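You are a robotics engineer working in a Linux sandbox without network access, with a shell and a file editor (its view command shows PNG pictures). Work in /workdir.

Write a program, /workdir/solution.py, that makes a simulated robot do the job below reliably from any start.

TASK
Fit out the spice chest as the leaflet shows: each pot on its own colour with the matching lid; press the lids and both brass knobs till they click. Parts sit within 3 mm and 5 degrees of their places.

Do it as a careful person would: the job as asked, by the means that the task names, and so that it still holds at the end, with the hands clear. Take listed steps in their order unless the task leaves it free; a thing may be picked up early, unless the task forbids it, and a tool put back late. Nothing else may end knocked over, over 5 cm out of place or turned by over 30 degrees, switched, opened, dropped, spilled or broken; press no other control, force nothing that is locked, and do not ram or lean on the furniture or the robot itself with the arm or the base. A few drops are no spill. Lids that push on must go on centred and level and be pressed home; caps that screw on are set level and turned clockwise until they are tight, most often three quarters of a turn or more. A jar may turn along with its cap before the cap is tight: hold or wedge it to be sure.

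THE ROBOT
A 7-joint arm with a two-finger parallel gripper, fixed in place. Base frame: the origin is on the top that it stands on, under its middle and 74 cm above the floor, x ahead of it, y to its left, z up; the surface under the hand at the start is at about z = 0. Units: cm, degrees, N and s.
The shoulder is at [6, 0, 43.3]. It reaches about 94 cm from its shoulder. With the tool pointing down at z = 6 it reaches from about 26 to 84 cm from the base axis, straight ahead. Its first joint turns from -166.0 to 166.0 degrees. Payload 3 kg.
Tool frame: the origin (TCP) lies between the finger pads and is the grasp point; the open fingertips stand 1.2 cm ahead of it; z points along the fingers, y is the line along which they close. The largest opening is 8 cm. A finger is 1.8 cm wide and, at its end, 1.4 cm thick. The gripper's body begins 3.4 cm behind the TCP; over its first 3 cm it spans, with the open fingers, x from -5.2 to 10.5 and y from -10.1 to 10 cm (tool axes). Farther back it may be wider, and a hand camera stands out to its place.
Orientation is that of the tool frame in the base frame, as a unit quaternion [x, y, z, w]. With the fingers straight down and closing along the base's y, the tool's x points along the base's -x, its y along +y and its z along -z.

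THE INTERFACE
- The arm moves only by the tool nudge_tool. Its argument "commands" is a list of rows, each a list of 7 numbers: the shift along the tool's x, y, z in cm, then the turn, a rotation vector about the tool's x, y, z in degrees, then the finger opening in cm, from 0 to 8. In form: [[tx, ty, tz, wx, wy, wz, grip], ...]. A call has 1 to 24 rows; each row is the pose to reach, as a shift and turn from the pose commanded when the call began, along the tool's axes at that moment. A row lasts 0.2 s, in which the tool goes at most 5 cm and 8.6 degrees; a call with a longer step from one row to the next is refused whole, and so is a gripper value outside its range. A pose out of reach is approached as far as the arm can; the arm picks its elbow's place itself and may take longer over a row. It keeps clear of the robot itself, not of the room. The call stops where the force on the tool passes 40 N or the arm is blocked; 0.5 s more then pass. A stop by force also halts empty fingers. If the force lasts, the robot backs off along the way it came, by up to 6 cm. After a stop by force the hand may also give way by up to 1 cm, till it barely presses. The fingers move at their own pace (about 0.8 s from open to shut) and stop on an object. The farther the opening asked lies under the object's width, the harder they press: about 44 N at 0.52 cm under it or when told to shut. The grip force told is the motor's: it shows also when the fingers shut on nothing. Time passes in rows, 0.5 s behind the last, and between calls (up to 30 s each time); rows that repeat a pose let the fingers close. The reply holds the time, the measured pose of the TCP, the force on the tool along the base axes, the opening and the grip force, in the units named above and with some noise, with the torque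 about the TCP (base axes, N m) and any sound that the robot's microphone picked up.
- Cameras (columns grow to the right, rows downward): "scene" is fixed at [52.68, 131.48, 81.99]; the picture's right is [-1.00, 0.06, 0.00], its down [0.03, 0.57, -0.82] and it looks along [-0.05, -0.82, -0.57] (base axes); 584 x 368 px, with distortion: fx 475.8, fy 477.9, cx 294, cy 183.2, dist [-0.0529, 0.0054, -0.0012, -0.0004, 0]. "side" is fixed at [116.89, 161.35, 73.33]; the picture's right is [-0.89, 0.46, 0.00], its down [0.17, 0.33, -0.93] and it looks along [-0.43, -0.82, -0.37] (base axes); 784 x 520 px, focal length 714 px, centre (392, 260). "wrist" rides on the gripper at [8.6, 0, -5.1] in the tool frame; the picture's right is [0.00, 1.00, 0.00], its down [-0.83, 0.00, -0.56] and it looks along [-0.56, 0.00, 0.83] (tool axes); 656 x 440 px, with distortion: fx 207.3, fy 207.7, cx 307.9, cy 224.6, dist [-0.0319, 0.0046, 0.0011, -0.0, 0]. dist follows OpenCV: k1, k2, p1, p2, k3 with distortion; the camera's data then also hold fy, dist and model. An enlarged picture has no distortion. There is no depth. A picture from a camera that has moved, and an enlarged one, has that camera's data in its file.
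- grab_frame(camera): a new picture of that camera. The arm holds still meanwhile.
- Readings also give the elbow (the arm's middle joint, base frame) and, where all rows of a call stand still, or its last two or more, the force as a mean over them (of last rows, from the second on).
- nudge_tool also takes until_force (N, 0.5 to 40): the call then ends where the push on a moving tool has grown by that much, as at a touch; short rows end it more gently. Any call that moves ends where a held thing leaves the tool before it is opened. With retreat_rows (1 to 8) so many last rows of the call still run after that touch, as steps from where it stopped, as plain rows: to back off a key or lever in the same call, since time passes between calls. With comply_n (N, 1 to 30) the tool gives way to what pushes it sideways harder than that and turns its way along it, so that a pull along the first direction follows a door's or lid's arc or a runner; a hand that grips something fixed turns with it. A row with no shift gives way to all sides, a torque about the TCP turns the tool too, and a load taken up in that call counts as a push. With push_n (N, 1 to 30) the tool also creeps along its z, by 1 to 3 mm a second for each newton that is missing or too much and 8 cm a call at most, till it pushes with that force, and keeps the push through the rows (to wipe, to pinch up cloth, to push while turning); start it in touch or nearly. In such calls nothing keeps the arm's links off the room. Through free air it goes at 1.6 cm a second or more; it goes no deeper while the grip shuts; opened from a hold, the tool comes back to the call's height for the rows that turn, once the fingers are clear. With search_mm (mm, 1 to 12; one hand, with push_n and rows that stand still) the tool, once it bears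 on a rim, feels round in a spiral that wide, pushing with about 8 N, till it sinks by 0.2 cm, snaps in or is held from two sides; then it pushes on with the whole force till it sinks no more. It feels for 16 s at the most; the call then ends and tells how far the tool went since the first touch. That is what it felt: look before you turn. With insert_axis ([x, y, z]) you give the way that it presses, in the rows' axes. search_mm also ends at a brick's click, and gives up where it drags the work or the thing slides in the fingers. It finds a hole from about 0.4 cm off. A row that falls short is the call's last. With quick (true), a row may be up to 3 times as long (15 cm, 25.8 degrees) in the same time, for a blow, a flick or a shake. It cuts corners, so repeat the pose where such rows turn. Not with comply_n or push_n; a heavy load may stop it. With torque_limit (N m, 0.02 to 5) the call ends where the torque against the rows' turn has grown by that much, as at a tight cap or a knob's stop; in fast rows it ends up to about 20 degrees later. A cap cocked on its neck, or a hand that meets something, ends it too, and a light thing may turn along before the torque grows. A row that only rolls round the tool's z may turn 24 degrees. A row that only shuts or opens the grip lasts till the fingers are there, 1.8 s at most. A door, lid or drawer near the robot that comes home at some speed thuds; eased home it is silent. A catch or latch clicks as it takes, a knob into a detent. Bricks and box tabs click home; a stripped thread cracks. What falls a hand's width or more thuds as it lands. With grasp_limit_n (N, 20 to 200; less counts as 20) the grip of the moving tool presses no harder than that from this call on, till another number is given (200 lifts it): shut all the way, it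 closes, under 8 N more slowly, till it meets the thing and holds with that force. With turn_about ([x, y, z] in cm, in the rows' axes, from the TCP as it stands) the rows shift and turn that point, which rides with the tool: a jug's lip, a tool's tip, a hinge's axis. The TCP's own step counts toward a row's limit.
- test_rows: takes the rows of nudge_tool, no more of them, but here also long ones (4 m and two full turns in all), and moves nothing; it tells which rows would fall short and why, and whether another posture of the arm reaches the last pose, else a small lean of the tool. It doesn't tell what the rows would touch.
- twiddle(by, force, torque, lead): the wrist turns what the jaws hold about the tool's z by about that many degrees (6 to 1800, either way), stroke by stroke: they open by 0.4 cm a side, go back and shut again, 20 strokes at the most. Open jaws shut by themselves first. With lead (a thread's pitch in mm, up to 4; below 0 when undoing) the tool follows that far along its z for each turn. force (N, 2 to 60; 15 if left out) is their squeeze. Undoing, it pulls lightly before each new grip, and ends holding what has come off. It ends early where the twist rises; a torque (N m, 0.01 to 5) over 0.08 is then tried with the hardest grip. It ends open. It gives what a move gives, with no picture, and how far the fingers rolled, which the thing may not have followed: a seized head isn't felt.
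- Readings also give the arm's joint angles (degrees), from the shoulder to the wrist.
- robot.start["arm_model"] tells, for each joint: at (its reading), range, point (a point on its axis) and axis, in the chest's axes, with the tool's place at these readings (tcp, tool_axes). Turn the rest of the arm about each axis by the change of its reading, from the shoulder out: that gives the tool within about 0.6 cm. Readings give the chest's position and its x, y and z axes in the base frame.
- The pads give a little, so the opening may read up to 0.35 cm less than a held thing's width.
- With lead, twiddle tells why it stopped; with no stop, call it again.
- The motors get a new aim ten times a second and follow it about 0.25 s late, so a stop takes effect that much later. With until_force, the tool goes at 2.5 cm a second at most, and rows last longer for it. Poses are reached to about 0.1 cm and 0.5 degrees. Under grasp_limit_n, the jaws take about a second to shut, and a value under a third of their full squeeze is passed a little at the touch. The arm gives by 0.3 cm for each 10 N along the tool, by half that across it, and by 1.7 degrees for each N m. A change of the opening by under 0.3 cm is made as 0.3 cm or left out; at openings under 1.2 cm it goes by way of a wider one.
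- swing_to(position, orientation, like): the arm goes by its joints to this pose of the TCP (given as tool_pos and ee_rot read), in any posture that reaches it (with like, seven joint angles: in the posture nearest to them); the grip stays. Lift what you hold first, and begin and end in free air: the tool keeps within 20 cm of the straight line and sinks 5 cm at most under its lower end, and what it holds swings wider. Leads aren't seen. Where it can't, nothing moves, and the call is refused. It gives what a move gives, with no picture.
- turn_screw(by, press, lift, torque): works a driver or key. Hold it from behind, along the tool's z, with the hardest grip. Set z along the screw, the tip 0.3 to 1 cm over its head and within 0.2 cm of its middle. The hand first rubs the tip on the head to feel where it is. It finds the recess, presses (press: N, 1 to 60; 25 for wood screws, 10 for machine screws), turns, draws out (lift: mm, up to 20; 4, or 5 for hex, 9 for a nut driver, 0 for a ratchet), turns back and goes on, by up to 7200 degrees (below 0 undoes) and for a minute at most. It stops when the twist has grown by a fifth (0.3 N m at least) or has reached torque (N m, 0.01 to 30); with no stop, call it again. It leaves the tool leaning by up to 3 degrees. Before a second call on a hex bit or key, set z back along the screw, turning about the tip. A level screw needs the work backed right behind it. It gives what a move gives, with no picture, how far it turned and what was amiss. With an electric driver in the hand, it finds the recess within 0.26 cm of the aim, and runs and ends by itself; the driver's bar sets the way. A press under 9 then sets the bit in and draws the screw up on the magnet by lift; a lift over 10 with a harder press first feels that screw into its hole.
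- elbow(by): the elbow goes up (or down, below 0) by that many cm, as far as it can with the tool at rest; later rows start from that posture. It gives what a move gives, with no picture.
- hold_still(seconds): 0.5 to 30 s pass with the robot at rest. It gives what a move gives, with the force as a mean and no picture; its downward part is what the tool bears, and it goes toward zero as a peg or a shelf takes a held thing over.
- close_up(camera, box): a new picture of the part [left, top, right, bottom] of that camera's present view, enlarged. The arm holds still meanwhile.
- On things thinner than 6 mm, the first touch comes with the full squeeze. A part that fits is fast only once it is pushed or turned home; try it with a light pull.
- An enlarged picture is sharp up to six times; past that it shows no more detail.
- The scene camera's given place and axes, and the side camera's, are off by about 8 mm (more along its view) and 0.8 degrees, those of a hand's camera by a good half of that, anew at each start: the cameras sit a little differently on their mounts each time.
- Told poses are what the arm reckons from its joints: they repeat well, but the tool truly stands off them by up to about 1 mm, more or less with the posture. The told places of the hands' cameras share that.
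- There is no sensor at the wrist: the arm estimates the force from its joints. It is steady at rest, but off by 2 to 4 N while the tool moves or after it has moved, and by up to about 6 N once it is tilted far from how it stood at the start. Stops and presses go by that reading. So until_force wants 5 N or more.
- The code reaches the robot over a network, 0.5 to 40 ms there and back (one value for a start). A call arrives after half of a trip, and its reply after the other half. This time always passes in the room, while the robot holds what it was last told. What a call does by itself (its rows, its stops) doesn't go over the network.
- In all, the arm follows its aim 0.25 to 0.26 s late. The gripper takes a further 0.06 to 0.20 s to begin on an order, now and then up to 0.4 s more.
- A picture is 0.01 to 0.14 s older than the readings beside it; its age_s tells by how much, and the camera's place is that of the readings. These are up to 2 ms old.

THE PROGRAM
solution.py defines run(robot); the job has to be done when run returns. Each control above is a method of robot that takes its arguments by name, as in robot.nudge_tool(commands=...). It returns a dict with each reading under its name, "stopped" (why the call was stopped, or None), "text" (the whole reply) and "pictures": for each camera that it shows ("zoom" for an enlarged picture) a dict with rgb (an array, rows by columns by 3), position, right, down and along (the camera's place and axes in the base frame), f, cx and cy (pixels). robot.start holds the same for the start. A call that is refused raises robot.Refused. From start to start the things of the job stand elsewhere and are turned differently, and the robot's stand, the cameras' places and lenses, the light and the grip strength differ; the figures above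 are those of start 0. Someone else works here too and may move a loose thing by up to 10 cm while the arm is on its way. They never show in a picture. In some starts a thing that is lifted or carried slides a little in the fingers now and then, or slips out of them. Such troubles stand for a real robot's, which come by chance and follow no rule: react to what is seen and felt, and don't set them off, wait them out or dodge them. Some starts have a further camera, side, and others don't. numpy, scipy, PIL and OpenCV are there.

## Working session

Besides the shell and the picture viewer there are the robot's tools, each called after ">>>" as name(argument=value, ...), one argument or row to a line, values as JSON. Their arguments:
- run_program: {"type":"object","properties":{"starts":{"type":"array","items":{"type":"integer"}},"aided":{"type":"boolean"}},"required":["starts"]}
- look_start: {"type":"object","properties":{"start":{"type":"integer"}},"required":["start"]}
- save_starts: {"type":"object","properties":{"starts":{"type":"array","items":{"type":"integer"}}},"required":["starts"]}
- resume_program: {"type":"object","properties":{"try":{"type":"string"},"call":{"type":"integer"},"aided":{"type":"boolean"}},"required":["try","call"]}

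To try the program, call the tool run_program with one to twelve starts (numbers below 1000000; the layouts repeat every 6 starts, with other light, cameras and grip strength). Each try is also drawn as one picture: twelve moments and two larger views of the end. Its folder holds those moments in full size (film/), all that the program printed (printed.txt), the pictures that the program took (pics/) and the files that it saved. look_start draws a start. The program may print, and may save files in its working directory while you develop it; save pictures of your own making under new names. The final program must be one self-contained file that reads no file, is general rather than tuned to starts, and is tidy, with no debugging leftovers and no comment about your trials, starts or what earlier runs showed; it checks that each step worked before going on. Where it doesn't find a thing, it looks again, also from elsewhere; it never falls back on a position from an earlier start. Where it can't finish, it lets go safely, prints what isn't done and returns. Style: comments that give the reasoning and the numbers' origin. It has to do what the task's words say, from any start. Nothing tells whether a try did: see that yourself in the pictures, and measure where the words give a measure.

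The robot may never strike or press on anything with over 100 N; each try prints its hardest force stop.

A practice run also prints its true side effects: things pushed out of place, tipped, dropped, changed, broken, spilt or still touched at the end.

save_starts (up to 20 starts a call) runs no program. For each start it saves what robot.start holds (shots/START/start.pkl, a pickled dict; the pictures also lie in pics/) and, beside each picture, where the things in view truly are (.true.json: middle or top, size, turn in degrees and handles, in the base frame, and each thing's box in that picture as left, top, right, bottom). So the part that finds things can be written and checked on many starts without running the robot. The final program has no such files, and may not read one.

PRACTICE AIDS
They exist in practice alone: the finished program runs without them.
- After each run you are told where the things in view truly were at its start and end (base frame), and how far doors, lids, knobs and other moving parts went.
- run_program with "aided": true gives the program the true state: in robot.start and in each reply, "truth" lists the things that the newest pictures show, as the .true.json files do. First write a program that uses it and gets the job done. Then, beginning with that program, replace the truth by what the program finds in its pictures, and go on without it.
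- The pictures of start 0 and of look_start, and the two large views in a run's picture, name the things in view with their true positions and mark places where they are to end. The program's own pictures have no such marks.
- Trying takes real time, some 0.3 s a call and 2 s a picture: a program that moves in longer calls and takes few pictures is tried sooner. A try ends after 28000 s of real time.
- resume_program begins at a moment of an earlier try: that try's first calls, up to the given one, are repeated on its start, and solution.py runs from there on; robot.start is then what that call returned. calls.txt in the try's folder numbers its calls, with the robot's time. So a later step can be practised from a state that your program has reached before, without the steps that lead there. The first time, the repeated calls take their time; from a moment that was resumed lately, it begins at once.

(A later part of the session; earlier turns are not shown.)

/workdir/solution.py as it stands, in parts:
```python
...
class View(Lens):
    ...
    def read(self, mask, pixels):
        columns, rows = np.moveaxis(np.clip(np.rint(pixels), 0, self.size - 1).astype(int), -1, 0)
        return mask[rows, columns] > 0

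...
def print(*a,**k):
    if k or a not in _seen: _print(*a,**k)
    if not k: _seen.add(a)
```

>>> run_program(
  starts=[99,100,101,102,103,104,105,106,107,108,109,110],
)

```text
start 99: the program ran to its end; ended at 1053 s after 661 calls; force stops 0; side effects: none; picture: runs/054_start99/film.png
truly, at the start (base frame, cm): teak chest base middle [48.2, 20.8, 3.0], turned -139.0 degrees; long divider middle [41.9, -13.7, 2.1], turned -136.0 degrees; short divider middle [36.3, -8.0, 2.1], turned -136.0 degrees; short divider middle [39.1, -10.8, 2.1], turned -136.0 degrees; brown spice pot middle [82.6, 31.7, 2.5], turned -140.0 degrees; red spice pot middle [70.9, 38.0, 2.5], turned -140.0 degrees; yellow spice pot middle [47.2, 37.9, 2.5], turned -134.0 degrees; green spice pot middle [61.4, 37.4, 2.5], turned -125.0 degrees; black spice pot middle [56.8, 49.2, 2.5], turned -113.0 degrees; chest cover middle [65.3, 7.7, 3.9], turned -133.0 degrees; white spice pot middle [72.2, 54.3, 2.5], turned -159.0 degrees; red pot lid middle [20.4, -2.0, 1.1], turned -111.0 degrees; brown pot lid middle [30.8, 11.2, 1.1], turned -125.0 degrees; white pot lid middle [33.6, 0.0, 1.1], turned -136.0 degrees; green pot lid middle [27.2, 21.6, 1.1], turned -156.0 degrees; black pot lid middle [38.7, 4.4, 1.1], turned -135.0 degrees
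truly, at the end (base frame, cm): teak chest base middle [48.1, 20.8, 3.0], turned -139.0 degrees; long divider middle [48.1, 20.9, 3.6], turned -139.0 degrees; short divider middle [50.5, 23.0, 3.6], turned -49.0 degrees; short divider middle [45.6, 18.7, 3.6], turned -49.0 degrees; brown spice pot middle [45.4, 14.2, 4.5], turned 51.0 degrees; red spice pot middle [55.2, 22.7, 4.5], turned -174.0 degrees; yellow spice pot middle [50.2, 18.5, 4.5], turned 179.0 degrees; green spice pot middle [45.9, 23.3, 4.5], turned -129.0 degrees; black spice pot middle [41.0, 19.1, 4.5], turned -71.0 degrees; chest cover middle [48.1, 20.9, 8.1], turned -139.0 degrees; white spice pot middle [50.8, 27.7, 4.5], turned 63.0 degrees; red pot lid middle [55.2, 22.7, 7.5], turned -71.0 degrees; brown pot lid middle [45.4, 14.2, 7.5], turned -144.0 degrees; white pot lid middle [50.8, 27.7, 7.5], turned -95.0 degrees; green pot lid middle [45.9, 23.3, 7.5], turned -145.0 degrees; black pot lid middle [41.0, 19.1, 7.5], turned -154.0 degrees
The spice chest is fitted out.

start 100: the program ran to its end; ended at 1069 s after 703 calls; force stops 0; side effects: none; picture: runs/054_start100/film.png
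truly, at the start (base frame, cm): teak chest base middle [48.8, 20.3, 3.0], turned -135.0 degrees; long divider middle [42.1, -13.3, 2.1], turned -145.0 degrees; short divider middle [37.5, -6.7, 2.1], turned -145.0 degrees; short divider middle [39.8, -10.0, 2.1], turned -145.0 degrees; brown spice pot middle [77.8, 45.0, 2.5], turned -119.0 degrees; red spice pot middle [73.4, 36.2, 2.5], turned -104.0 degrees; yellow spice pot middle [53.2, 41.7, 2.5], turned -144.0 degrees; green spice pot middle [59.4, 37.9, 2.5], turned -135.0 degrees; black spice pot middle [67.0, 41.4, 2.5], turned -138.0 degrees; chest cover middle [63.3, 10.5, 3.9], turned -139.0 degrees; white spice pot middle [64.1, 50.7, 2.5], turned -134.0 degrees; red pot lid middle [18.6, 14.1, 1.1], turned -167.0 degrees; brown pot lid middle [35.6, 26.7, 1.1], turned -168.0 degrees; white pot lid middle [32.6, 0.2, 1.1], turned -131.0 degrees; green pot lid middle [24.9, 3.1, 1.1], turned -113.0 degrees; black pot lid middle [39.3, 4.2, 1.1], turned -132.0 degrees
truly, at the end (base frame, cm): teak chest base middle [48.8, 20.3, 3.0], turned -135.0 degrees; long divider middle [48.8, 20.3, 3.6], turned -135.0 degrees; short divider middle [51.1, 22.6, 3.6], turned -45.0 degrees; short divider middle [46.4, 18.0, 3.6], turned -45.0 degrees; brown spice pot middle [46.5, 13.5, 4.5], turned 61.0 degrees; red spice pot middle [55.7, 22.6, 4.5], turned -134.0 degrees; yellow spice pot middle [51.2, 18.1, 4.5], turned 155.0 degrees; green spice pot middle [46.5, 22.7, 4.5], turned -120.0 degrees; black spice pot middle [41.7, 18.0, 4.5], turned -83.0 degrees; chest cover middle [48.8, 20.4, 8.1], turned -135.0 degrees; white spice pot middle [51.1, 27.2, 4.5], turned -134.0 degrees; red pot lid middle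 [55.7, 22.6, 7.5], turned -166.0 degrees; brown pot lid middle [46.5, 13.5, 7.5], turned -79.0 degrees; white pot lid middle [51.1, 27.2, 7.5], turned -84.0 degrees; green pot lid middle [46.5, 22.7, 7.5], turned -83.0 degrees; black pot lid middle [41.7, 18.0, 7.5], turned -146.0 degrees
black pot: things aren't as they were last seen
The spice chest is fitted out.

start 101: the program ran to its end; ended at 1119 s after 747 calls; force stops 0; side effects: none; picture: runs/054_start101/film.png
truly, at the start (base frame, cm): teak chest base middle [50.2, -18.6, 3.0], turned 172.0 degrees; long divider middle [21.8, -40.3, 2.1], turned -176.0 degrees; short divider middle [21.2, -32.4, 2.1], turned -176.0 degrees; short divider middle [21.5, -36.3, 2.1], turned -176.0 degrees; brown spice pot middle [82.3, -26.1, 2.5], turned 176.0 degrees; red spice pot middle [76.1, -35.4, 2.5], turned -160.0 degrees; yellow spice pot middle [69.5, -8.9, 2.5], turned -171.0 degrees; green spice pot middle [72.5, -24.1, 2.5], turned 179.0 degrees; black spice pot middle [78.5, -11.7, 2.5], turned -160.0 degrees; chest cover middle [54.4, -38.8, 3.9], turned 171.0 degrees; white spice pot middle [86.9, -5.5, 2.5], turned -176.0 degrees; red pot lid middle [23.1, -7.7, 1.1], turned -169.0 degrees; brown pot lid middle [38.4, -3.2, 1.1], turned -143.0 degrees; white pot lid middle [22.6, -25.3, 1.1], turned -164.0 degrees; green pot lid middle [22.9, -15.9, 1.1], turned 164.0 degrees; black pot lid middle [29.8, -22.9, 1.1], turned 180.0 degrees
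truly, at the end (base frame, cm): teak chest base middle [50.2, -18.6, 3.0], turned 172.0 degrees; long divider middle [50.2, -18.6, 3.6], turned 172.0 degrees; short divider middle [47.0, -18.2, 3.6], turned -98.0 degrees; short divider middle [53.4, -19.1, 3.6], turned -98.0 degrees; brown spice pot middle [43.4, -21.0, 4.5], turned 18.0 degrees; red spice pot middle [56.2, -22.8, 4.5], turned 178.0 degrees; yellow spice pot middle [49.7, -21.8, 4.5], turned 151.0 degrees; green spice pot middle [50.7, -15.5, 4.5], turned -158.0 degrees; black spice pot middle [44.3, -14.5, 4.5], turned -108.0 degrees; chest cover middle [50.2, -18.6, 8.1], turned 172.0 degrees; white spice pot middle [57.2, -16.2, 4.5], turned 41.0 degrees; red pot lid middle [56.2, -22.8, 7.5], turned -176.0 degrees; brown pot lid middle [43.4, -21.0, 7.5], turned -151.0 degrees; white pot lid middle [57.2, -16.2, 7.5], turned -112.0 degrees; green pot lid middle [50.7, -15.5, 7.5], turned -158.0 degrees; black pot lid middle [44.3, -14.5, 7.5], turned 172.0 degrees
first short divider: it has slid in the fingers
white pot: things aren't as they were last seen
The spice chest is fitted out.

start 102: the program ran to its end; ended at 934 s after 629 calls; force stops 0; side effects: none; picture: runs/054_start102/film.png
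truly, at the start (base frame, cm): teak chest base middle [50.6, 21.3, 3.0], turned -138.0 degrees; long divider middle [49.4, -14.1, 2.1], turned -144.0 degrees; short divider middle [44.7, -7.6, 2.1], turned -144.0 degrees; short divider middle [47.0, -10.8, 2.1], turned -144.0 degrees; brown spice pot middle [83.3, 31.0, 2.5], turned -164.0 degrees; red spice pot middle [76.9, 23.7, 2.5], turned -171.0 degrees; yellow spice pot middle [59.3, 40.9, 2.5], turned -132.0 degrees; green spice pot middle [68.7, 30.7, 2.5], turned -132.0 degrees; black spice pot middle [67.2, 43.1, 2.5], turned -133.0 degrees; chest cover middle [63.6, 7.5, 3.9], turned -134.0 degrees; white spice pot middle [57.6, 54.1, 2.5], turned -165.0 degrees; red pot lid middle [21.1, 0.2, 1.1], turned -111.0 degrees; brown pot lid middle [29.5, 23.9, 1.1], turned -163.0 degrees; white pot lid middle [30.0, -2.4, 1.1], turned -136.0 degrees; green pot lid middle [26.7, 6.8, 1.1], turned -140.0 degrees; black pot lid middle [37.3, 5.7, 1.1], turned -169.0 degrees
truly, at the end (base frame, cm): teak chest base middle [50.6, 21.3, 3.0], turned -138.0 degrees; long divider middle [50.6, 21.3, 3.6], turned -138.0 degrees; short divider middle [53.0, 23.5, 3.6], turned -48.0 degrees; short divider middle [48.2, 19.1, 3.6], turned -48.0 degrees; brown spice pot middle [48.1, 14.6, 4.5], turned 28.0 degrees; red spice pot middle [57.6, 23.3, 4.5], turned 171.0 degrees; yellow spice pot middle [52.8, 19.0, 4.5], turned -165.0 degrees; green spice pot middle [48.4, 23.7, 4.5], turned -104.0 degrees; black spice pot middle [43.4, 19.3, 4.5], turned -90.0 degrees; chest cover middle [50.6, 21.3, 8.1], turned -138.0 degrees; white spice pot middle [53.2, 28.2, 4.5], turned -168.0 degrees; red pot lid middle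 [57.6, 23.3, 7.5], turned -83.0 degrees; brown pot lid middle [48.1, 14.6, 7.5], turned -166.0 degrees; white pot lid middle [53.2, 28.2, 7.5], turned -94.0 degrees; green pot lid middle [48.4, 23.7, 7.5], turned -113.0 degrees; black pot lid middle [43.4, 19.3, 7.5], turned -159.0 degrees
The spice chest is fitted out.

start 103: the program ran to its end; ended at 949 s after 633 calls; force stops 0; side effects: none; picture: runs/054_start103/film.png
truly, at the start (base frame, cm): teak chest base middle [40.4, -20.5, 3.0], turned -179.0 degrees; long divider middle [21.1, -41.3, 2.1], turned -178.0 degrees; short divider middle [20.7, -33.3, 2.1], turned -178.0 degrees; short divider middle [20.9, -37.3, 2.1], turned -178.0 degrees; brown spice pot middle [78.9, -31.6, 2.5], turned -164.0 degrees; red spice pot middle [69.9, -31.3, 2.5], turned -166.0 degrees; yellow spice pot middle [56.0, -3.0, 2.5], turned -161.0 degrees; green spice pot middle [60.8, -16.1, 2.5], turned 178.0 degrees; black spice pot middle [68.7, -9.9, 2.5], turned -179.0 degrees; chest cover middle [50.7, -38.2, 3.9], turned 180.0 degrees; white spice pot middle [79.6, -15.2, 2.5], turned 153.0 degrees; red pot lid middle [17.1, -6.3, 1.1], turned -171.0 degrees; brown pot lid middle [28.5, -5.9, 1.1], turned 174.0 degrees; white pot lid middle [10.6, -27.4, 1.1], turned -167.0 degrees; green pot lid middle [17.7, -14.6, 1.1], turned -143.0 degrees; black pot lid middle [20.8, -23.9, 1.1], turned -174.0 degrees
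truly, at the end (base frame, cm): teak chest base middle [40.4, -20.4, 3.0], turned -179.0 degrees; long divider middle [40.4, -20.4, 3.6], turned 1.0 degrees; short divider middle [37.2, -20.6, 3.6], turned 91.0 degrees; short divider middle [43.7, -20.3, 3.6], turned -89.0 degrees; brown spice pot middle [34.1, -23.9, 4.5], turned 18.0 degrees; red spice pot middle [47.0, -23.5, 4.5], turned 180.0 degrees; yellow spice pot middle [40.7, -23.6, 4.5], turned 154.0 degrees; green spice pot middle [40.5, -17.1, 4.5], turned -166.0 degrees; black spice pot middle [34.0, -17.3, 4.5], turned 123.0 degrees; chest cover middle [40.5, -20.4, 8.1], turned -179.0 degrees; white spice pot middle [47.0, -17.0, 4.5], turned 169.0 degrees; red pot lid middle [47.0, -23.5, 7.5], turned 161.0 degrees; brown pot lid middle [34.1, -23.9, 7.5], turned 160.0 degrees; white pot lid middle [47.0, -17.0, 7.5], turned -109.0 degrees; green pot lid middle [40.5, -17.1, 7.5], turned -112.0 degrees; black pot lid middle [34.0, -17.3, 7.5], turned 173.0 degrees
yellow pot: things aren't as they were last seen
The spice chest is fitted out.

start 104: the program ran to its end; ended at 968 s after 642 calls; force stops 0; side effects: none; picture: runs/054_start104/film.png
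truly, at the start (base frame, cm): teak chest base middle [49.7, 20.6, 3.0], turned -141.0 degrees; long divider middle [42.4, -12.4, 2.1], turned -148.0 degrees; short divider middle [38.2, -5.6, 2.1], turned -148.0 degrees; short divider middle [40.3, -9.0, 2.1], turned -148.0 degrees; brown spice pot middle [79.6, 41.7, 2.5], turned -165.0 degrees; red spice pot middle [76.7, 25.5, 2.5], turned -120.0 degrees; yellow spice pot middle [60.1, 39.8, 2.5], turned -133.0 degrees; green spice pot middle [64.1, 33.3, 2.5], turned -148.0 degrees; black spice pot middle [53.0, 47.9, 2.5], turned -105.0 degrees; chest cover middle [64.9, 7.9, 3.9], turned -137.0 degrees; white spice pot middle [61.2, 54.8, 2.5], turned -130.0 degrees; red pot lid middle [19.4, 0.3, 1.1], turned -148.0 degrees; brown pot lid middle [31.9, 26.0, 1.1], turned -164.0 degrees; white pot lid middle [33.4, -0.2, 1.1], turned -124.0 degrees; green pot lid middle [20.1, 11.2, 1.1], turned -170.0 degrees; black pot lid middle [36.9, 6.3, 1.1], turned -131.0 degrees
truly, at the end (base frame, cm): teak chest base middle [49.7, 20.6, 3.0], turned -141.0 degrees; long divider middle [49.7, 20.6, 3.6], turned -141.0 degrees; short divider middle [52.3, 22.7, 3.6], turned -51.0 degrees; short divider middle [47.2, 18.5, 3.6], turned -51.0 degrees; brown spice pot middle [46.7, 14.0, 4.5], turned 10.0 degrees; red spice pot middle [56.9, 22.2, 4.5], turned -140.0 degrees; yellow spice pot middle [51.8, 18.1, 4.5], turned 176.0 degrees; green spice pot middle [47.7, 23.3, 4.5], turned -139.0 degrees; black spice pot middle [42.5, 19.0, 4.5], turned -66.0 degrees; chest cover middle [49.7, 20.5, 8.1], turned -141.0 degrees; white spice pot middle [52.7, 27.3, 4.5], turned -136.0 degrees; red pot lid middle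 [56.9, 22.2, 7.5], turned -124.0 degrees; brown pot lid middle [46.7, 14.0, 7.5], turned -80.0 degrees; white pot lid middle [52.7, 27.3, 7.5], turned -85.0 degrees; green pot lid middle [47.7, 23.3, 7.5], turned -161.0 degrees; black pot lid middle [42.5, 19.0, 7.5], turned -137.0 degrees
The spice chest is fitted out.

start 105: the program ran to its end; ended at 1137 s after 700 calls; force stops 0; side effects: none; picture: runs/054_start105/film.png
truly, at the start (base frame, cm): teak chest base middle [48.2, 20.8, 3.0], turned -139.0 degrees; long divider middle [41.9, -13.7, 2.1], turned -136.0 degrees; short divider middle [36.3, -8.0, 2.1], turned -136.0 degrees; short divider middle [39.1, -10.8, 2.1], turned -136.0 degrees; brown spice pot middle [82.6, 31.7, 2.5], turned -140.0 degrees; red spice pot middle [70.9, 38.0, 2.5], turned -140.0 degrees; yellow spice pot middle [47.2, 37.9, 2.5], turned -134.0 degrees; green spice pot middle [61.4, 37.4, 2.5], turned -125.0 degrees; black spice pot middle [56.8, 49.2, 2.5], turned -113.0 degrees; chest cover middle [65.3, 7.7, 3.9], turned -133.0 degrees; white spice pot middle [72.2, 54.3, 2.5], turned -159.0 degrees; red pot lid middle [20.4, -2.0, 1.1], turned -111.0 degrees; brown pot lid middle [30.8, 11.2, 1.1], turned -125.0 degrees; white pot lid middle [33.6, 0.0, 1.1], turned -136.0 degrees; green pot lid middle [27.2, 21.6, 1.1], turned -156.0 degrees; black pot lid middle [38.7, 4.4, 1.1], turned -135.0 degrees
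truly, at the end (base frame, cm): teak chest base middle [48.2, 20.8, 3.0], turned -139.0 degrees; long divider middle [48.2, 20.8, 3.6], turned -139.0 degrees; short divider middle [50.6, 22.9, 3.6], turned -49.0 degrees; short divider middle [45.8, 18.7, 3.6], turned -49.0 degrees; brown spice pot middle [45.5, 14.1, 4.5], turned 52.0 degrees; red spice pot middle [55.3, 22.8, 4.5], turned -174.0 degrees; yellow spice pot middle [50.4, 18.4, 4.5], turned 178.0 degrees; green spice pot middle [45.9, 23.2, 4.5], turned -129.0 degrees; black spice pot middle [41.2, 18.9, 4.5], turned -71.0 degrees; chest cover middle [48.2, 20.8, 8.1], turned -138.0 degrees; white spice pot middle [50.9, 27.7, 4.5], turned 62.0 degrees; red pot lid middle [55.3, 22.8, 7.5], turned -70.0 degrees; brown pot lid middle [45.5, 14.1, 7.5], turned -118.0 degrees; white pot lid middle [50.9, 27.7, 7.5], turned -95.0 degrees; green pot lid middle [45.9, 23.2, 7.5], turned -145.0 degrees; black pot lid middle [41.2, 18.9, 7.5], turned -153.0 degrees
brown lid: things aren't as they were last seen
The spice chest is fitted out.

start 106: the program ran to its end; ended at 1028 s after 665 calls; force stops 0; side effects: none; picture: runs/054_start106/film.png
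truly, at the start (base frame, cm): teak chest base middle [48.8, 20.3, 3.0], turned -135.0 degrees; long divider middle [42.1, -13.3, 2.1], turned -145.0 degrees; short divider middle [37.5, -6.7, 2.1], turned -145.0 degrees; short divider middle [39.8, -10.0, 2.1], turned -145.0 degrees; brown spice pot middle [77.8, 45.1, 2.5], turned -119.0 degrees; red spice pot middle [73.4, 36.3, 2.5], turned -104.0 degrees; yellow spice pot middle [53.1, 41.7, 2.5], turned -144.0 degrees; green spice pot middle [59.4, 38.0, 2.5], turned -135.0 degrees; black spice pot middle [67.0, 41.4, 2.5], turned -138.0 degrees; chest cover middle [63.3, 10.5, 3.9], turned -139.0 degrees; white spice pot middle [64.1, 50.7, 2.5], turned -133.0 degrees; red pot lid middle [18.6, 14.1, 1.1], turned -167.0 degrees; brown pot lid middle [35.6, 26.8, 1.1], turned -168.0 degrees; white pot lid middle [32.6, 0.2, 1.1], turned -130.0 degrees; green pot lid middle [24.9, 3.2, 1.1], turned -113.0 degrees; black pot lid middle [39.3, 4.2, 1.1], turned -132.0 degrees
truly, at the end (base frame, cm): teak chest base middle [48.8, 20.3, 3.0], turned -135.0 degrees; long divider middle [48.8, 20.3, 3.6], turned -135.0 degrees; short divider middle [51.1, 22.7, 3.6], turned -45.0 degrees; short divider middle [46.4, 18.1, 3.6], turned -45.0 degrees; brown spice pot middle [46.6, 13.5, 4.5], turned 61.0 degrees; red spice pot middle [55.8, 22.7, 4.5], turned -135.0 degrees; yellow spice pot middle [51.2, 18.1, 4.5], turned 156.0 degrees; green spice pot middle [46.5, 22.7, 4.5], turned -119.0 degrees; black spice pot middle [41.9, 18.1, 4.5], turned -79.0 degrees; chest cover middle [48.8, 20.4, 8.1], turned -135.0 degrees; white spice pot middle [51.1, 27.2, 4.5], turned -133.0 degrees; red pot lid middle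 [55.8, 22.7, 7.5], turned -166.0 degrees; brown pot lid middle [46.6, 13.5, 7.5], turned -78.0 degrees; white pot lid middle [51.1, 27.2, 7.5], turned -85.0 degrees; green pot lid middle [46.5, 22.7, 7.5], turned -83.0 degrees; black pot lid middle [41.9, 18.1, 7.5], turned -131.0 degrees
The spice chest is fitted out.

start 107: the program ran to its end; ended at 1207 s after 777 calls; force stops 0; side effects: none; picture: runs/054_start107/film.png
truly, at the start (base frame, cm): teak chest base middle [50.2, -18.6, 3.0], turned 172.0 degrees; long divider middle [21.8, -40.3, 2.1], turned -176.0 degrees; short divider middle [21.2, -32.4, 2.1], turned -176.0 degrees; short divider middle [21.5, -36.3, 2.1], turned -176.0 degrees; brown spice pot middle [82.3, -26.1, 2.5], turned 176.0 degrees; red spice pot middle [76.1, -35.4, 2.5], turned -160.0 degrees; yellow spice pot middle [69.5, -8.9, 2.5], turned -171.0 degrees; green spice pot middle [72.5, -24.1, 2.5], turned 179.0 degrees; black spice pot middle [78.5, -11.7, 2.5], turned -160.0 degrees; chest cover middle [54.4, -38.8, 3.9], turned 171.0 degrees; white spice pot middle [86.9, -5.5, 2.5], turned -176.0 degrees; red pot lid middle [23.1, -7.7, 1.1], turned -169.0 degrees; brown pot lid middle [38.4, -3.2, 1.1], turned -143.0 degrees; white pot lid middle [22.6, -25.3, 1.1], turned -164.0 degrees; green pot lid middle [22.9, -15.9, 1.1], turned 164.0 degrees; black pot lid middle [29.8, -22.9, 1.1], turned 180.0 degrees
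truly, at the end (base frame, cm): teak chest base middle [50.2, -18.6, 3.0], turned 172.0 degrees; long divider middle [50.2, -18.5, 3.6], turned 172.0 degrees; short divider middle [46.9, -18.2, 3.6], turned -98.0 degrees; short divider middle [53.4, -19.0, 3.6], turned -98.0 degrees; brown spice pot middle [43.4, -20.9, 4.5], turned 20.0 degrees; red spice pot middle [56.2, -22.7, 4.5], turned 71.0 degrees; yellow spice pot middle [49.9, -21.8, 4.5], turned 152.0 degrees; green spice pot middle [50.7, -15.4, 4.5], turned -158.0 degrees; black spice pot middle [44.3, -14.4, 4.5], turned -111.0 degrees; chest cover middle [50.1, -18.6, 8.1], turned 172.0 degrees; white spice pot middle [57.2, -16.2, 4.5], turned 75.0 degrees; red pot lid middle [56.2, -22.7, 7.5], turned -177.0 degrees; brown pot lid middle [43.4, -20.9, 7.5], turned -151.0 degrees; white pot lid middle [57.2, -16.2, 7.5], turned -112.0 degrees; green pot lid middle [50.7, -15.4, 7.5], turned -159.0 degrees; black pot lid middle [44.3, -14.4, 7.5], turned 172.0 degrees
red pot: it slipped out of the fingers
The spice chest is fitted out.

start 108: the program ran to its end; ended at 962 s after 634 calls; force stops 0; side effects: none; picture: runs/054_start108/film.png
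truly, at the start (base frame, cm): teak chest base middle [50.6, 21.3, 3.0], turned -138.0 degrees; long divider middle [49.4, -14.1, 2.1], turned -144.0 degrees; short divider middle [44.7, -7.6, 2.1], turned -144.0 degrees; short divider middle [47.0, -10.8, 2.1], turned -144.0 degrees; brown spice pot middle [83.3, 31.0, 2.5], turned -164.0 degrees; red spice pot middle [76.9, 23.7, 2.5], turned -171.0 degrees; yellow spice pot middle [59.3, 40.9, 2.5], turned -132.0 degrees; green spice pot middle [68.7, 30.7, 2.5], turned -132.0 degrees; black spice pot middle [67.2, 43.1, 2.5], turned -133.0 degrees; chest cover middle [63.6, 7.5, 3.9], turned -134.0 degrees; white spice pot middle [57.6, 54.1, 2.5], turned -165.0 degrees; red pot lid middle [21.1, 0.2, 1.1], turned -111.0 degrees; brown pot lid middle [29.5, 23.9, 1.1], turned -163.0 degrees; white pot lid middle [30.0, -2.4, 1.1], turned -136.0 degrees; green pot lid middle [26.7, 6.8, 1.1], turned -140.0 degrees; black pot lid middle [37.3, 5.7, 1.1], turned -169.0 degrees
truly, at the end (base frame, cm): teak chest base middle [50.6, 21.3, 3.0], turned -138.0 degrees; long divider middle [50.6, 21.3, 3.6], turned -138.0 degrees; short divider middle [53.0, 23.5, 3.6], turned -48.0 degrees; short divider middle [48.2, 19.1, 3.6], turned -48.0 degrees; brown spice pot middle [48.1, 14.6, 4.5], turned 28.0 degrees; red spice pot middle [57.7, 23.4, 4.5], turned 171.0 degrees; yellow spice pot middle [52.9, 18.9, 4.5], turned -165.0 degrees; green spice pot middle [48.3, 23.8, 4.5], turned -105.0 degrees; black spice pot middle [43.6, 19.4, 4.5], turned -91.0 degrees; chest cover middle [50.6, 21.4, 8.1], turned -138.0 degrees; white spice pot middle [53.4, 28.2, 4.5], turned -167.0 degrees; red pot lid middle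 [57.7, 23.4, 7.5], turned -84.0 degrees; brown pot lid middle [48.1, 14.6, 7.5], turned -166.0 degrees; white pot lid middle [53.4, 28.2, 7.5], turned -94.0 degrees; green pot lid middle [48.3, 23.8, 7.5], turned -112.0 degrees; black pot lid middle [43.6, 19.4, 7.5], turned -157.0 degrees
The spice chest is fitted out.

start 109: the program ran to its end; ended at 1130 s after 732 calls; force stops 0; side effects: none; picture: runs/054_start109/film.png
truly, at the start (base frame, cm): teak chest base middle [40.4, -20.5, 3.0], turned -179.0 degrees; long divider middle [21.1, -41.3, 2.1], turned -178.0 degrees; short divider middle [20.7, -33.3, 2.1], turned -178.0 degrees; short divider middle [20.9, -37.3, 2.1], turned -178.0 degrees; brown spice pot middle [78.9, -31.6, 2.5], turned -164.0 degrees; red spice pot middle [69.9, -31.3, 2.5], turned -166.0 degrees; yellow spice pot middle [56.0, -3.0, 2.5], turned -161.0 degrees; green spice pot middle [60.8, -16.1, 2.5], turned 178.0 degrees; black spice pot middle [68.7, -9.9, 2.5], turned -179.0 degrees; chest cover middle [50.7, -38.2, 3.9], turned 180.0 degrees; white spice pot middle [79.6, -15.2, 2.5], turned 153.0 degrees; red pot lid middle [17.1, -6.3, 1.1], turned -171.0 degrees; brown pot lid middle [28.5, -5.9, 1.1], turned 174.0 degrees; white pot lid middle [10.6, -27.4, 1.1], turned -167.0 degrees; green pot lid middle [17.7, -14.6, 1.1], turned -143.0 degrees; black pot lid middle [20.8, -23.9, 1.1], turned -174.0 degrees
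truly, at the end (base frame, cm): teak chest base middle [40.4, -20.5, 3.0], turned -179.0 degrees; long divider middle [40.5, -20.5, 3.6], turned -179.0 degrees; short divider middle [37.2, -20.6, 3.6], turned 91.0 degrees; short divider middle [43.7, -20.4, 3.6], turned -89.0 degrees; brown spice pot middle [34.1, -24.0, 4.5], turned 18.0 degrees; red spice pot middle [47.1, -23.5, 4.5], turned -179.0 degrees; yellow spice pot middle [40.6, -23.8, 4.5], turned 155.0 degrees; green spice pot middle [40.5, -17.2, 4.5], turned -166.0 degrees; black spice pot middle [34.0, -17.5, 4.5], turned 123.0 degrees; chest cover middle [40.5, -20.5, 8.1], turned -179.0 degrees; white spice pot middle [47.0, -17.0, 4.5], turned 169.0 degrees; red pot lid middle [47.1, -23.5, 7.5], turned 161.0 degrees; brown pot lid middle [34.1, -24.0, 7.5], turned 160.0 degrees; white pot lid middle [47.0, -17.0, 7.5], turned -107.0 degrees; green pot lid middle [40.5, -17.2, 7.5], turned -112.0 degrees; black pot lid middle [34.0, -17.5, 7.5], turned -98.0 degrees
long divider: it has slid in the fingers
The spice chest is fitted out.

start 110: the program ran to its end; ended at 989 s after 642 calls; force stops 0; side effects: none; picture: runs/054_start110/film.png
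truly, at the start (base frame, cm): teak chest base middle [49.7, 20.6, 3.0], turned -141.0 degrees; long divider middle [42.4, -12.4, 2.1], turned -148.0 degrees; short divider middle [38.2, -5.6, 2.1], turned -148.0 degrees; short divider middle [40.3, -9.0, 2.1], turned -148.0 degrees; brown spice pot middle [79.6, 41.7, 2.5], turned -165.0 degrees; red spice pot middle [76.7, 25.5, 2.5], turned -120.0 degrees; yellow spice pot middle [60.1, 39.8, 2.5], turned -133.0 degrees; green spice pot middle [64.1, 33.3, 2.5], turned -148.0 degrees; black spice pot middle [53.0, 47.9, 2.5], turned -105.0 degrees; chest cover middle [64.9, 7.9, 3.9], turned -137.0 degrees; white spice pot middle [61.2, 54.8, 2.5], turned -130.0 degrees; red pot lid middle [19.4, 0.3, 1.1], turned -148.0 degrees; brown pot lid middle [31.9, 26.0, 1.1], turned -164.0 degrees; white pot lid middle [33.4, -0.2, 1.1], turned -124.0 degrees; green pot lid middle [20.1, 11.2, 1.1], turned -170.0 degrees; black pot lid middle [36.9, 6.3, 1.1], turned -131.0 degrees
truly, at the end (base frame, cm): teak chest base middle [49.7, 20.6, 3.0], turned -141.0 degrees; long divider middle [49.7, 20.6, 3.6], turned -141.0 degrees; short divider middle [52.2, 22.6, 3.6], turned -51.0 degrees; short divider middle [47.2, 18.6, 3.6], turned -51.0 degrees; brown spice pot middle [46.7, 14.1, 4.5], turned 10.0 degrees; red spice pot middle [56.9, 22.3, 4.5], turned -140.0 degrees; yellow spice pot middle [51.8, 18.1, 4.5], turned 176.0 degrees; green spice pot middle [47.6, 23.2, 4.5], turned -139.0 degrees; black spice pot middle [42.6, 19.1, 4.5], turned -66.0 degrees; chest cover middle [49.7, 20.7, 8.1], turned -141.0 degrees; white spice pot middle [52.7, 27.3, 4.5], turned -136.0 degrees; red pot lid middle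 [56.9, 22.3, 7.5], turned -124.0 degrees; brown pot lid middle [46.7, 14.1, 7.5], turned -80.0 degrees; white pot lid middle [52.7, 27.3, 7.5], turned -85.0 degrees; green pot lid middle [47.6, 23.2, 7.5], turned -162.0 degrees; black pot lid middle [42.6, 19.1, 7.5], turned -139.0 degrees
The spice chest is fitted out.
```

```bash
cd /workdir; ls; cat build.sh; cat dev/ends.py; ls runs 2>/dev/null | tail -5
```

```text
__pycache__
build.sh
dev
ev
final_v31.py
final_v39.py
final_v40.py
fn.sh
lg
mont.py
pics
runs
sh
shots
sm
solution.py
src
src_v17
src_v23
src_v27
src_v31
src_v33
src_v35
src_v37
src_v38
src_v39
src_v40
src_v41
start0
tr.py
#!/bin/bash
# build.sh [final | experiment.py]
cd /workdir
if [ "$1" = final ]; then cat src/*.py | grep -v "^ *log(" > solution.py; else cat src/*.py dev/wrap.py $1 > solution.py; fi
python3 -m py_compile solution.py && wc -l solution.py
# ends.py RUN starts : per try, the chest in the last film frame, and the program's last picture (second knob)
import sys,glob,cv2,json,numpy as np
run=sys.argv[1]; ims=[]
for s in sys.argv[2:]:
    d=f'/workdir/runs/{run}_start{s}'
    f=cv2.imread(sorted(glob.glob(d+'/film/*.png'))[-1]); h,w=f.shape[:2]
    f=cv2.resize(f[int(.28*h):int(.72*h),int(.33*w):int(.67*w)],(290,230),interpolation=cv2.INTER_CUBIC)
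    z=cv2.imread(sorted(glob.glob(d+'/pics/*zoom.png'),key=lambda p:int(p.split('/')[-1].split('_')[0]))[-1]); h,w=z.shape[:2]
    z=cv2.resize(z[:,w//2-140:w//2+140],(146,230))
    ims.append(cv2.putText(np.hstack([f,z]),s,(4,18),0,.6,(0,255,255),2))
while len(ims)%3: ims.append(ims[0]*0)
cv2.imwrite('/workdir/pics/ends.png',np.vstack([np.hstack(ims[i:i+3]) for i in range(0,len(ims),3)]))
054_start107
054_start108
054_start109
054_start110
054_start99
```

```bash
cd /workdir; python3 dev/ends.py 054 99 100 101 102 103 104 105 106 107 108 109 110; ls runs/054_start99; ls /tmp/m.py; cat fn.sh; ./build.sh final; awk 'length>120' solution.py | wc -l; grep -n "log(" solution.py
```

```text
calls.txt
film
film.png
fits.pkl
log.txt
pics
printed.txt
solution.py
texts.txt
views000.pkl
views020.pkl
views040.pkl
views060.pkl
views080.pkl
views100.pkl
views120.pkl
views140.pkl
views160.pkl
views180.pkl
views200.pkl
views220.pkl
views240.pkl
views260.pkl
views280.pkl
views300.pkl
/tmp/m.py
f () 
{ 
    sed -n "$2p" runs/${RUN:-025}_start$1/log.txt | grep -v "inspect BASE\|locate BASE\|way [0-9]\|test every\|^   turned" | sed -E 's/ F \[.*\] op/ op/; s/ t [0-9.]+ / /; s/\{.until_force.: ([0-9]+)[.0]*\}/u\1/; s/([0-9]\.[0-9])[0-9]([ )])/\1\2/g; s/ +/ /g' | cut -c1-${3:-130}
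}
g () 
{ 
    sed -n "$2p" runs/${RUN}_start$1/log.txt | grep -v "firm \|way [0-9]\|test every" | sed -E 's/ M \[[^]]*\]//; s/ t [0-9.]+ / /; s/\{.until_force.: ([0-9]+)[.0]*\}/u\1/; s/ +/ /g; s/as was asked.*commande//' | cut -c1-${3:-150}
}
2150 solution.py
0
415:        self.tones = np.log(smooth)
477:    return np.log(rgb + 1) @ np.transpose([(1, 0, -1), (-0.65, 1, -0.35)])
706:                tones = cv2.blur(np.log(view.colours(points) + 25), (1, 5))
780:    fine, coarse = (norm(np.gradient(cv2.GaussianBlur(np.log(colours[None] + 25), (0, 0), blur)[0], axis=0), axis=1)
1058:    red, green, blue = np.log(np.divide(rgb, grey) + 0.1)
```

View /workdir/pics/ends.png

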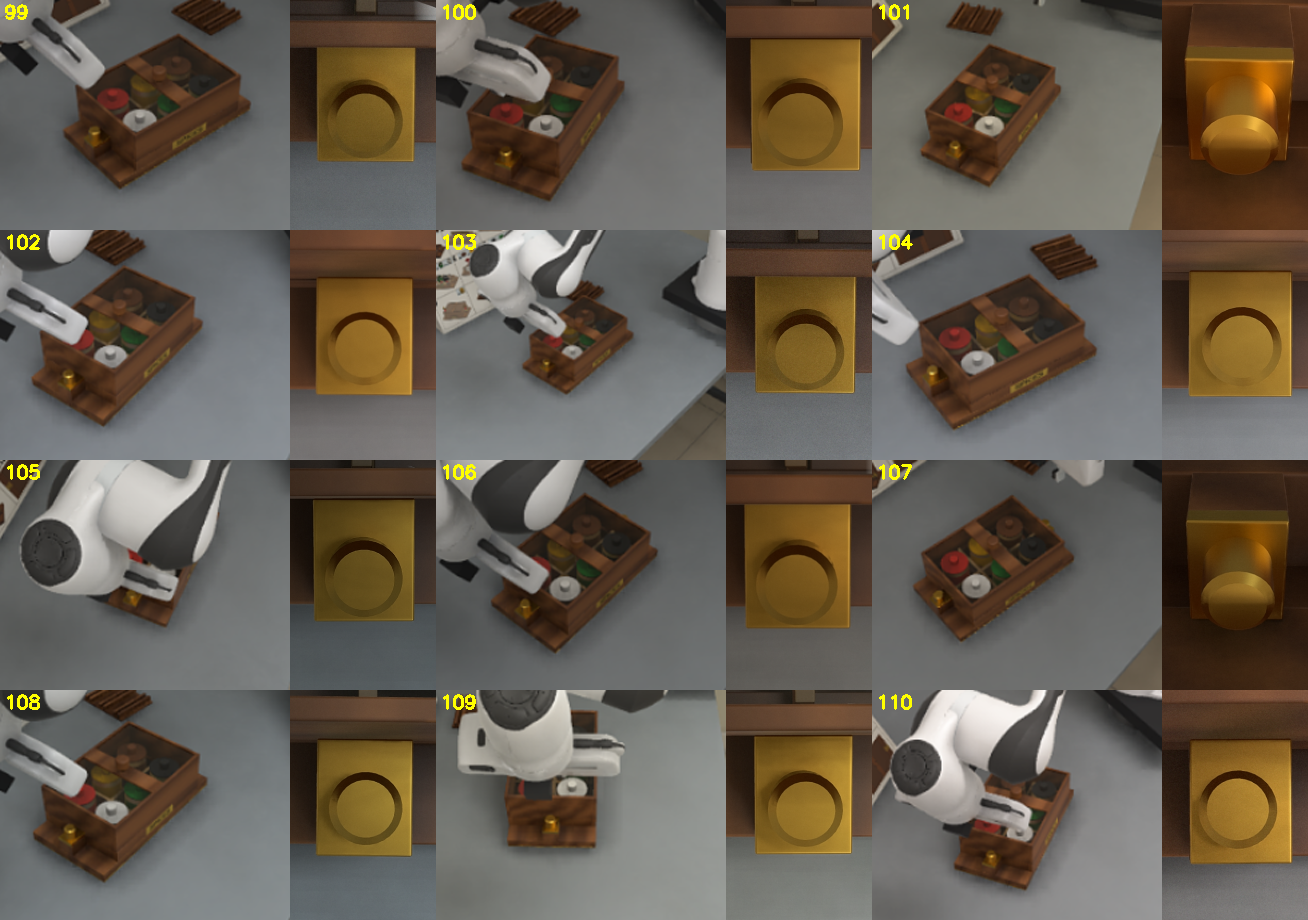

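```bash
cd /workdir; cat /tmp/m.py; cp solution.py final_v41.py; grep -n -i "trial\|earlier run\|start [0-9]\|practice\|debug\|TODO\|open(\|pickle\|truth\|imwrite" solution.py; python3 - <<'E'
import ast,re
s=open('solution.py').read(); t=ast.parse(s)
names=[n.name for n in ast.walk(t) if isinstance(n,(ast.FunctionDef,ast.ClassDef))]
for n in t.body:
    if isinstance(n,ast.Assign):
        for x in n.targets:
            names+= [m.id for m in ast.walk(x) if isinstance(m,ast.Name)]
    if isinstance(n,(ast.Import,ast.ImportFrom)):
        names+=[(a.asname or a.name) for a in n.names]
for n in set(names):
    if len(re.findall(r'\b'+re.escape(n)+r'\b',s))<2: print('unused',n)
E
wc solution.py
```

```text
import numpy as np
# base xy, yaw, then brown red yellow green black white
D={87:(48.2,20.8,-139,45.5,14.2,55.3,22.8,50.4,18.5,46.1,23.3,41.0,19.0,50.9,27.7),
88:(48.8,20.3,-135,46.4,13.5,55.7,22.8,51.2,18.0,46.5,22.7,41.7,18.1,51.1,27.3),
89:(50.2,-18.7,172,43.3,-21.0,56.2,-22.8,49.9,-21.9,50.7,-15.4,44.3,-14.5,57.1,-16.3),
90:(50.6,21.3,-138,47.9,14.5,57.7,23.2,52.9,19.0,48.4,23.7,43.5,19.3,53.3,28.2),
91:(40.4,-20.5,-179,34.0,-23.9,47.1,-23.6,40.7,-23.7,40.5,-17.3,33.9,-17.4,47.0,-17.1),
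92:(49.7,20.6,-141,46.8,14.0,56.9,22.2,51.8,18.0,47.7,23.2,42.5,19.1,52.6,27.3),
93:(48.2,20.8,-139,45.5,14.2,55.2,22.8,50.4,18.5,46.0,23.2,41.2,19.1,50.9,27.5),
94:(48.8,20.3,-135,46.5,13.6,55.9,22.7,51.1,18.1,46.5,22.7,41.9,18.2,51.2,27.4),
95:(50.2,-18.6,172,43.4,-21.0,56.3,-22.7,49.9,-21.8,50.8,-15.4,44.3,-14.5,57.1,-16.3),
96:(50.6,21.3,-138,48.0,14.5,57.7,23.3,52.9,19.0,48.5,23.7,43.6,19.2,53.2,28.1),
98:(49.7,20.6,-141,46.7,14.0,56.8,22.3,51.8,18.2,47.7,23.2,42.5,19.1,52.7,27.2)}
S=np.array([(-1,-1),(1,-1),(0,-1),(0,1),(-1,1),(1,1)])*(6.5,3.25)
for k,v in D.items():
    a=np.radians(v[2]+180); R=np.array([[np.cos(a),-np.sin(a)],[np.sin(a),np.cos(a)]])
    print(k,np.round(10*np.linalg.norm(np.reshape(v[3:],(6,2))-v[:2]-S@R.T,axis=1),1))
unused run
  2150  14431 113580 solution.py
```

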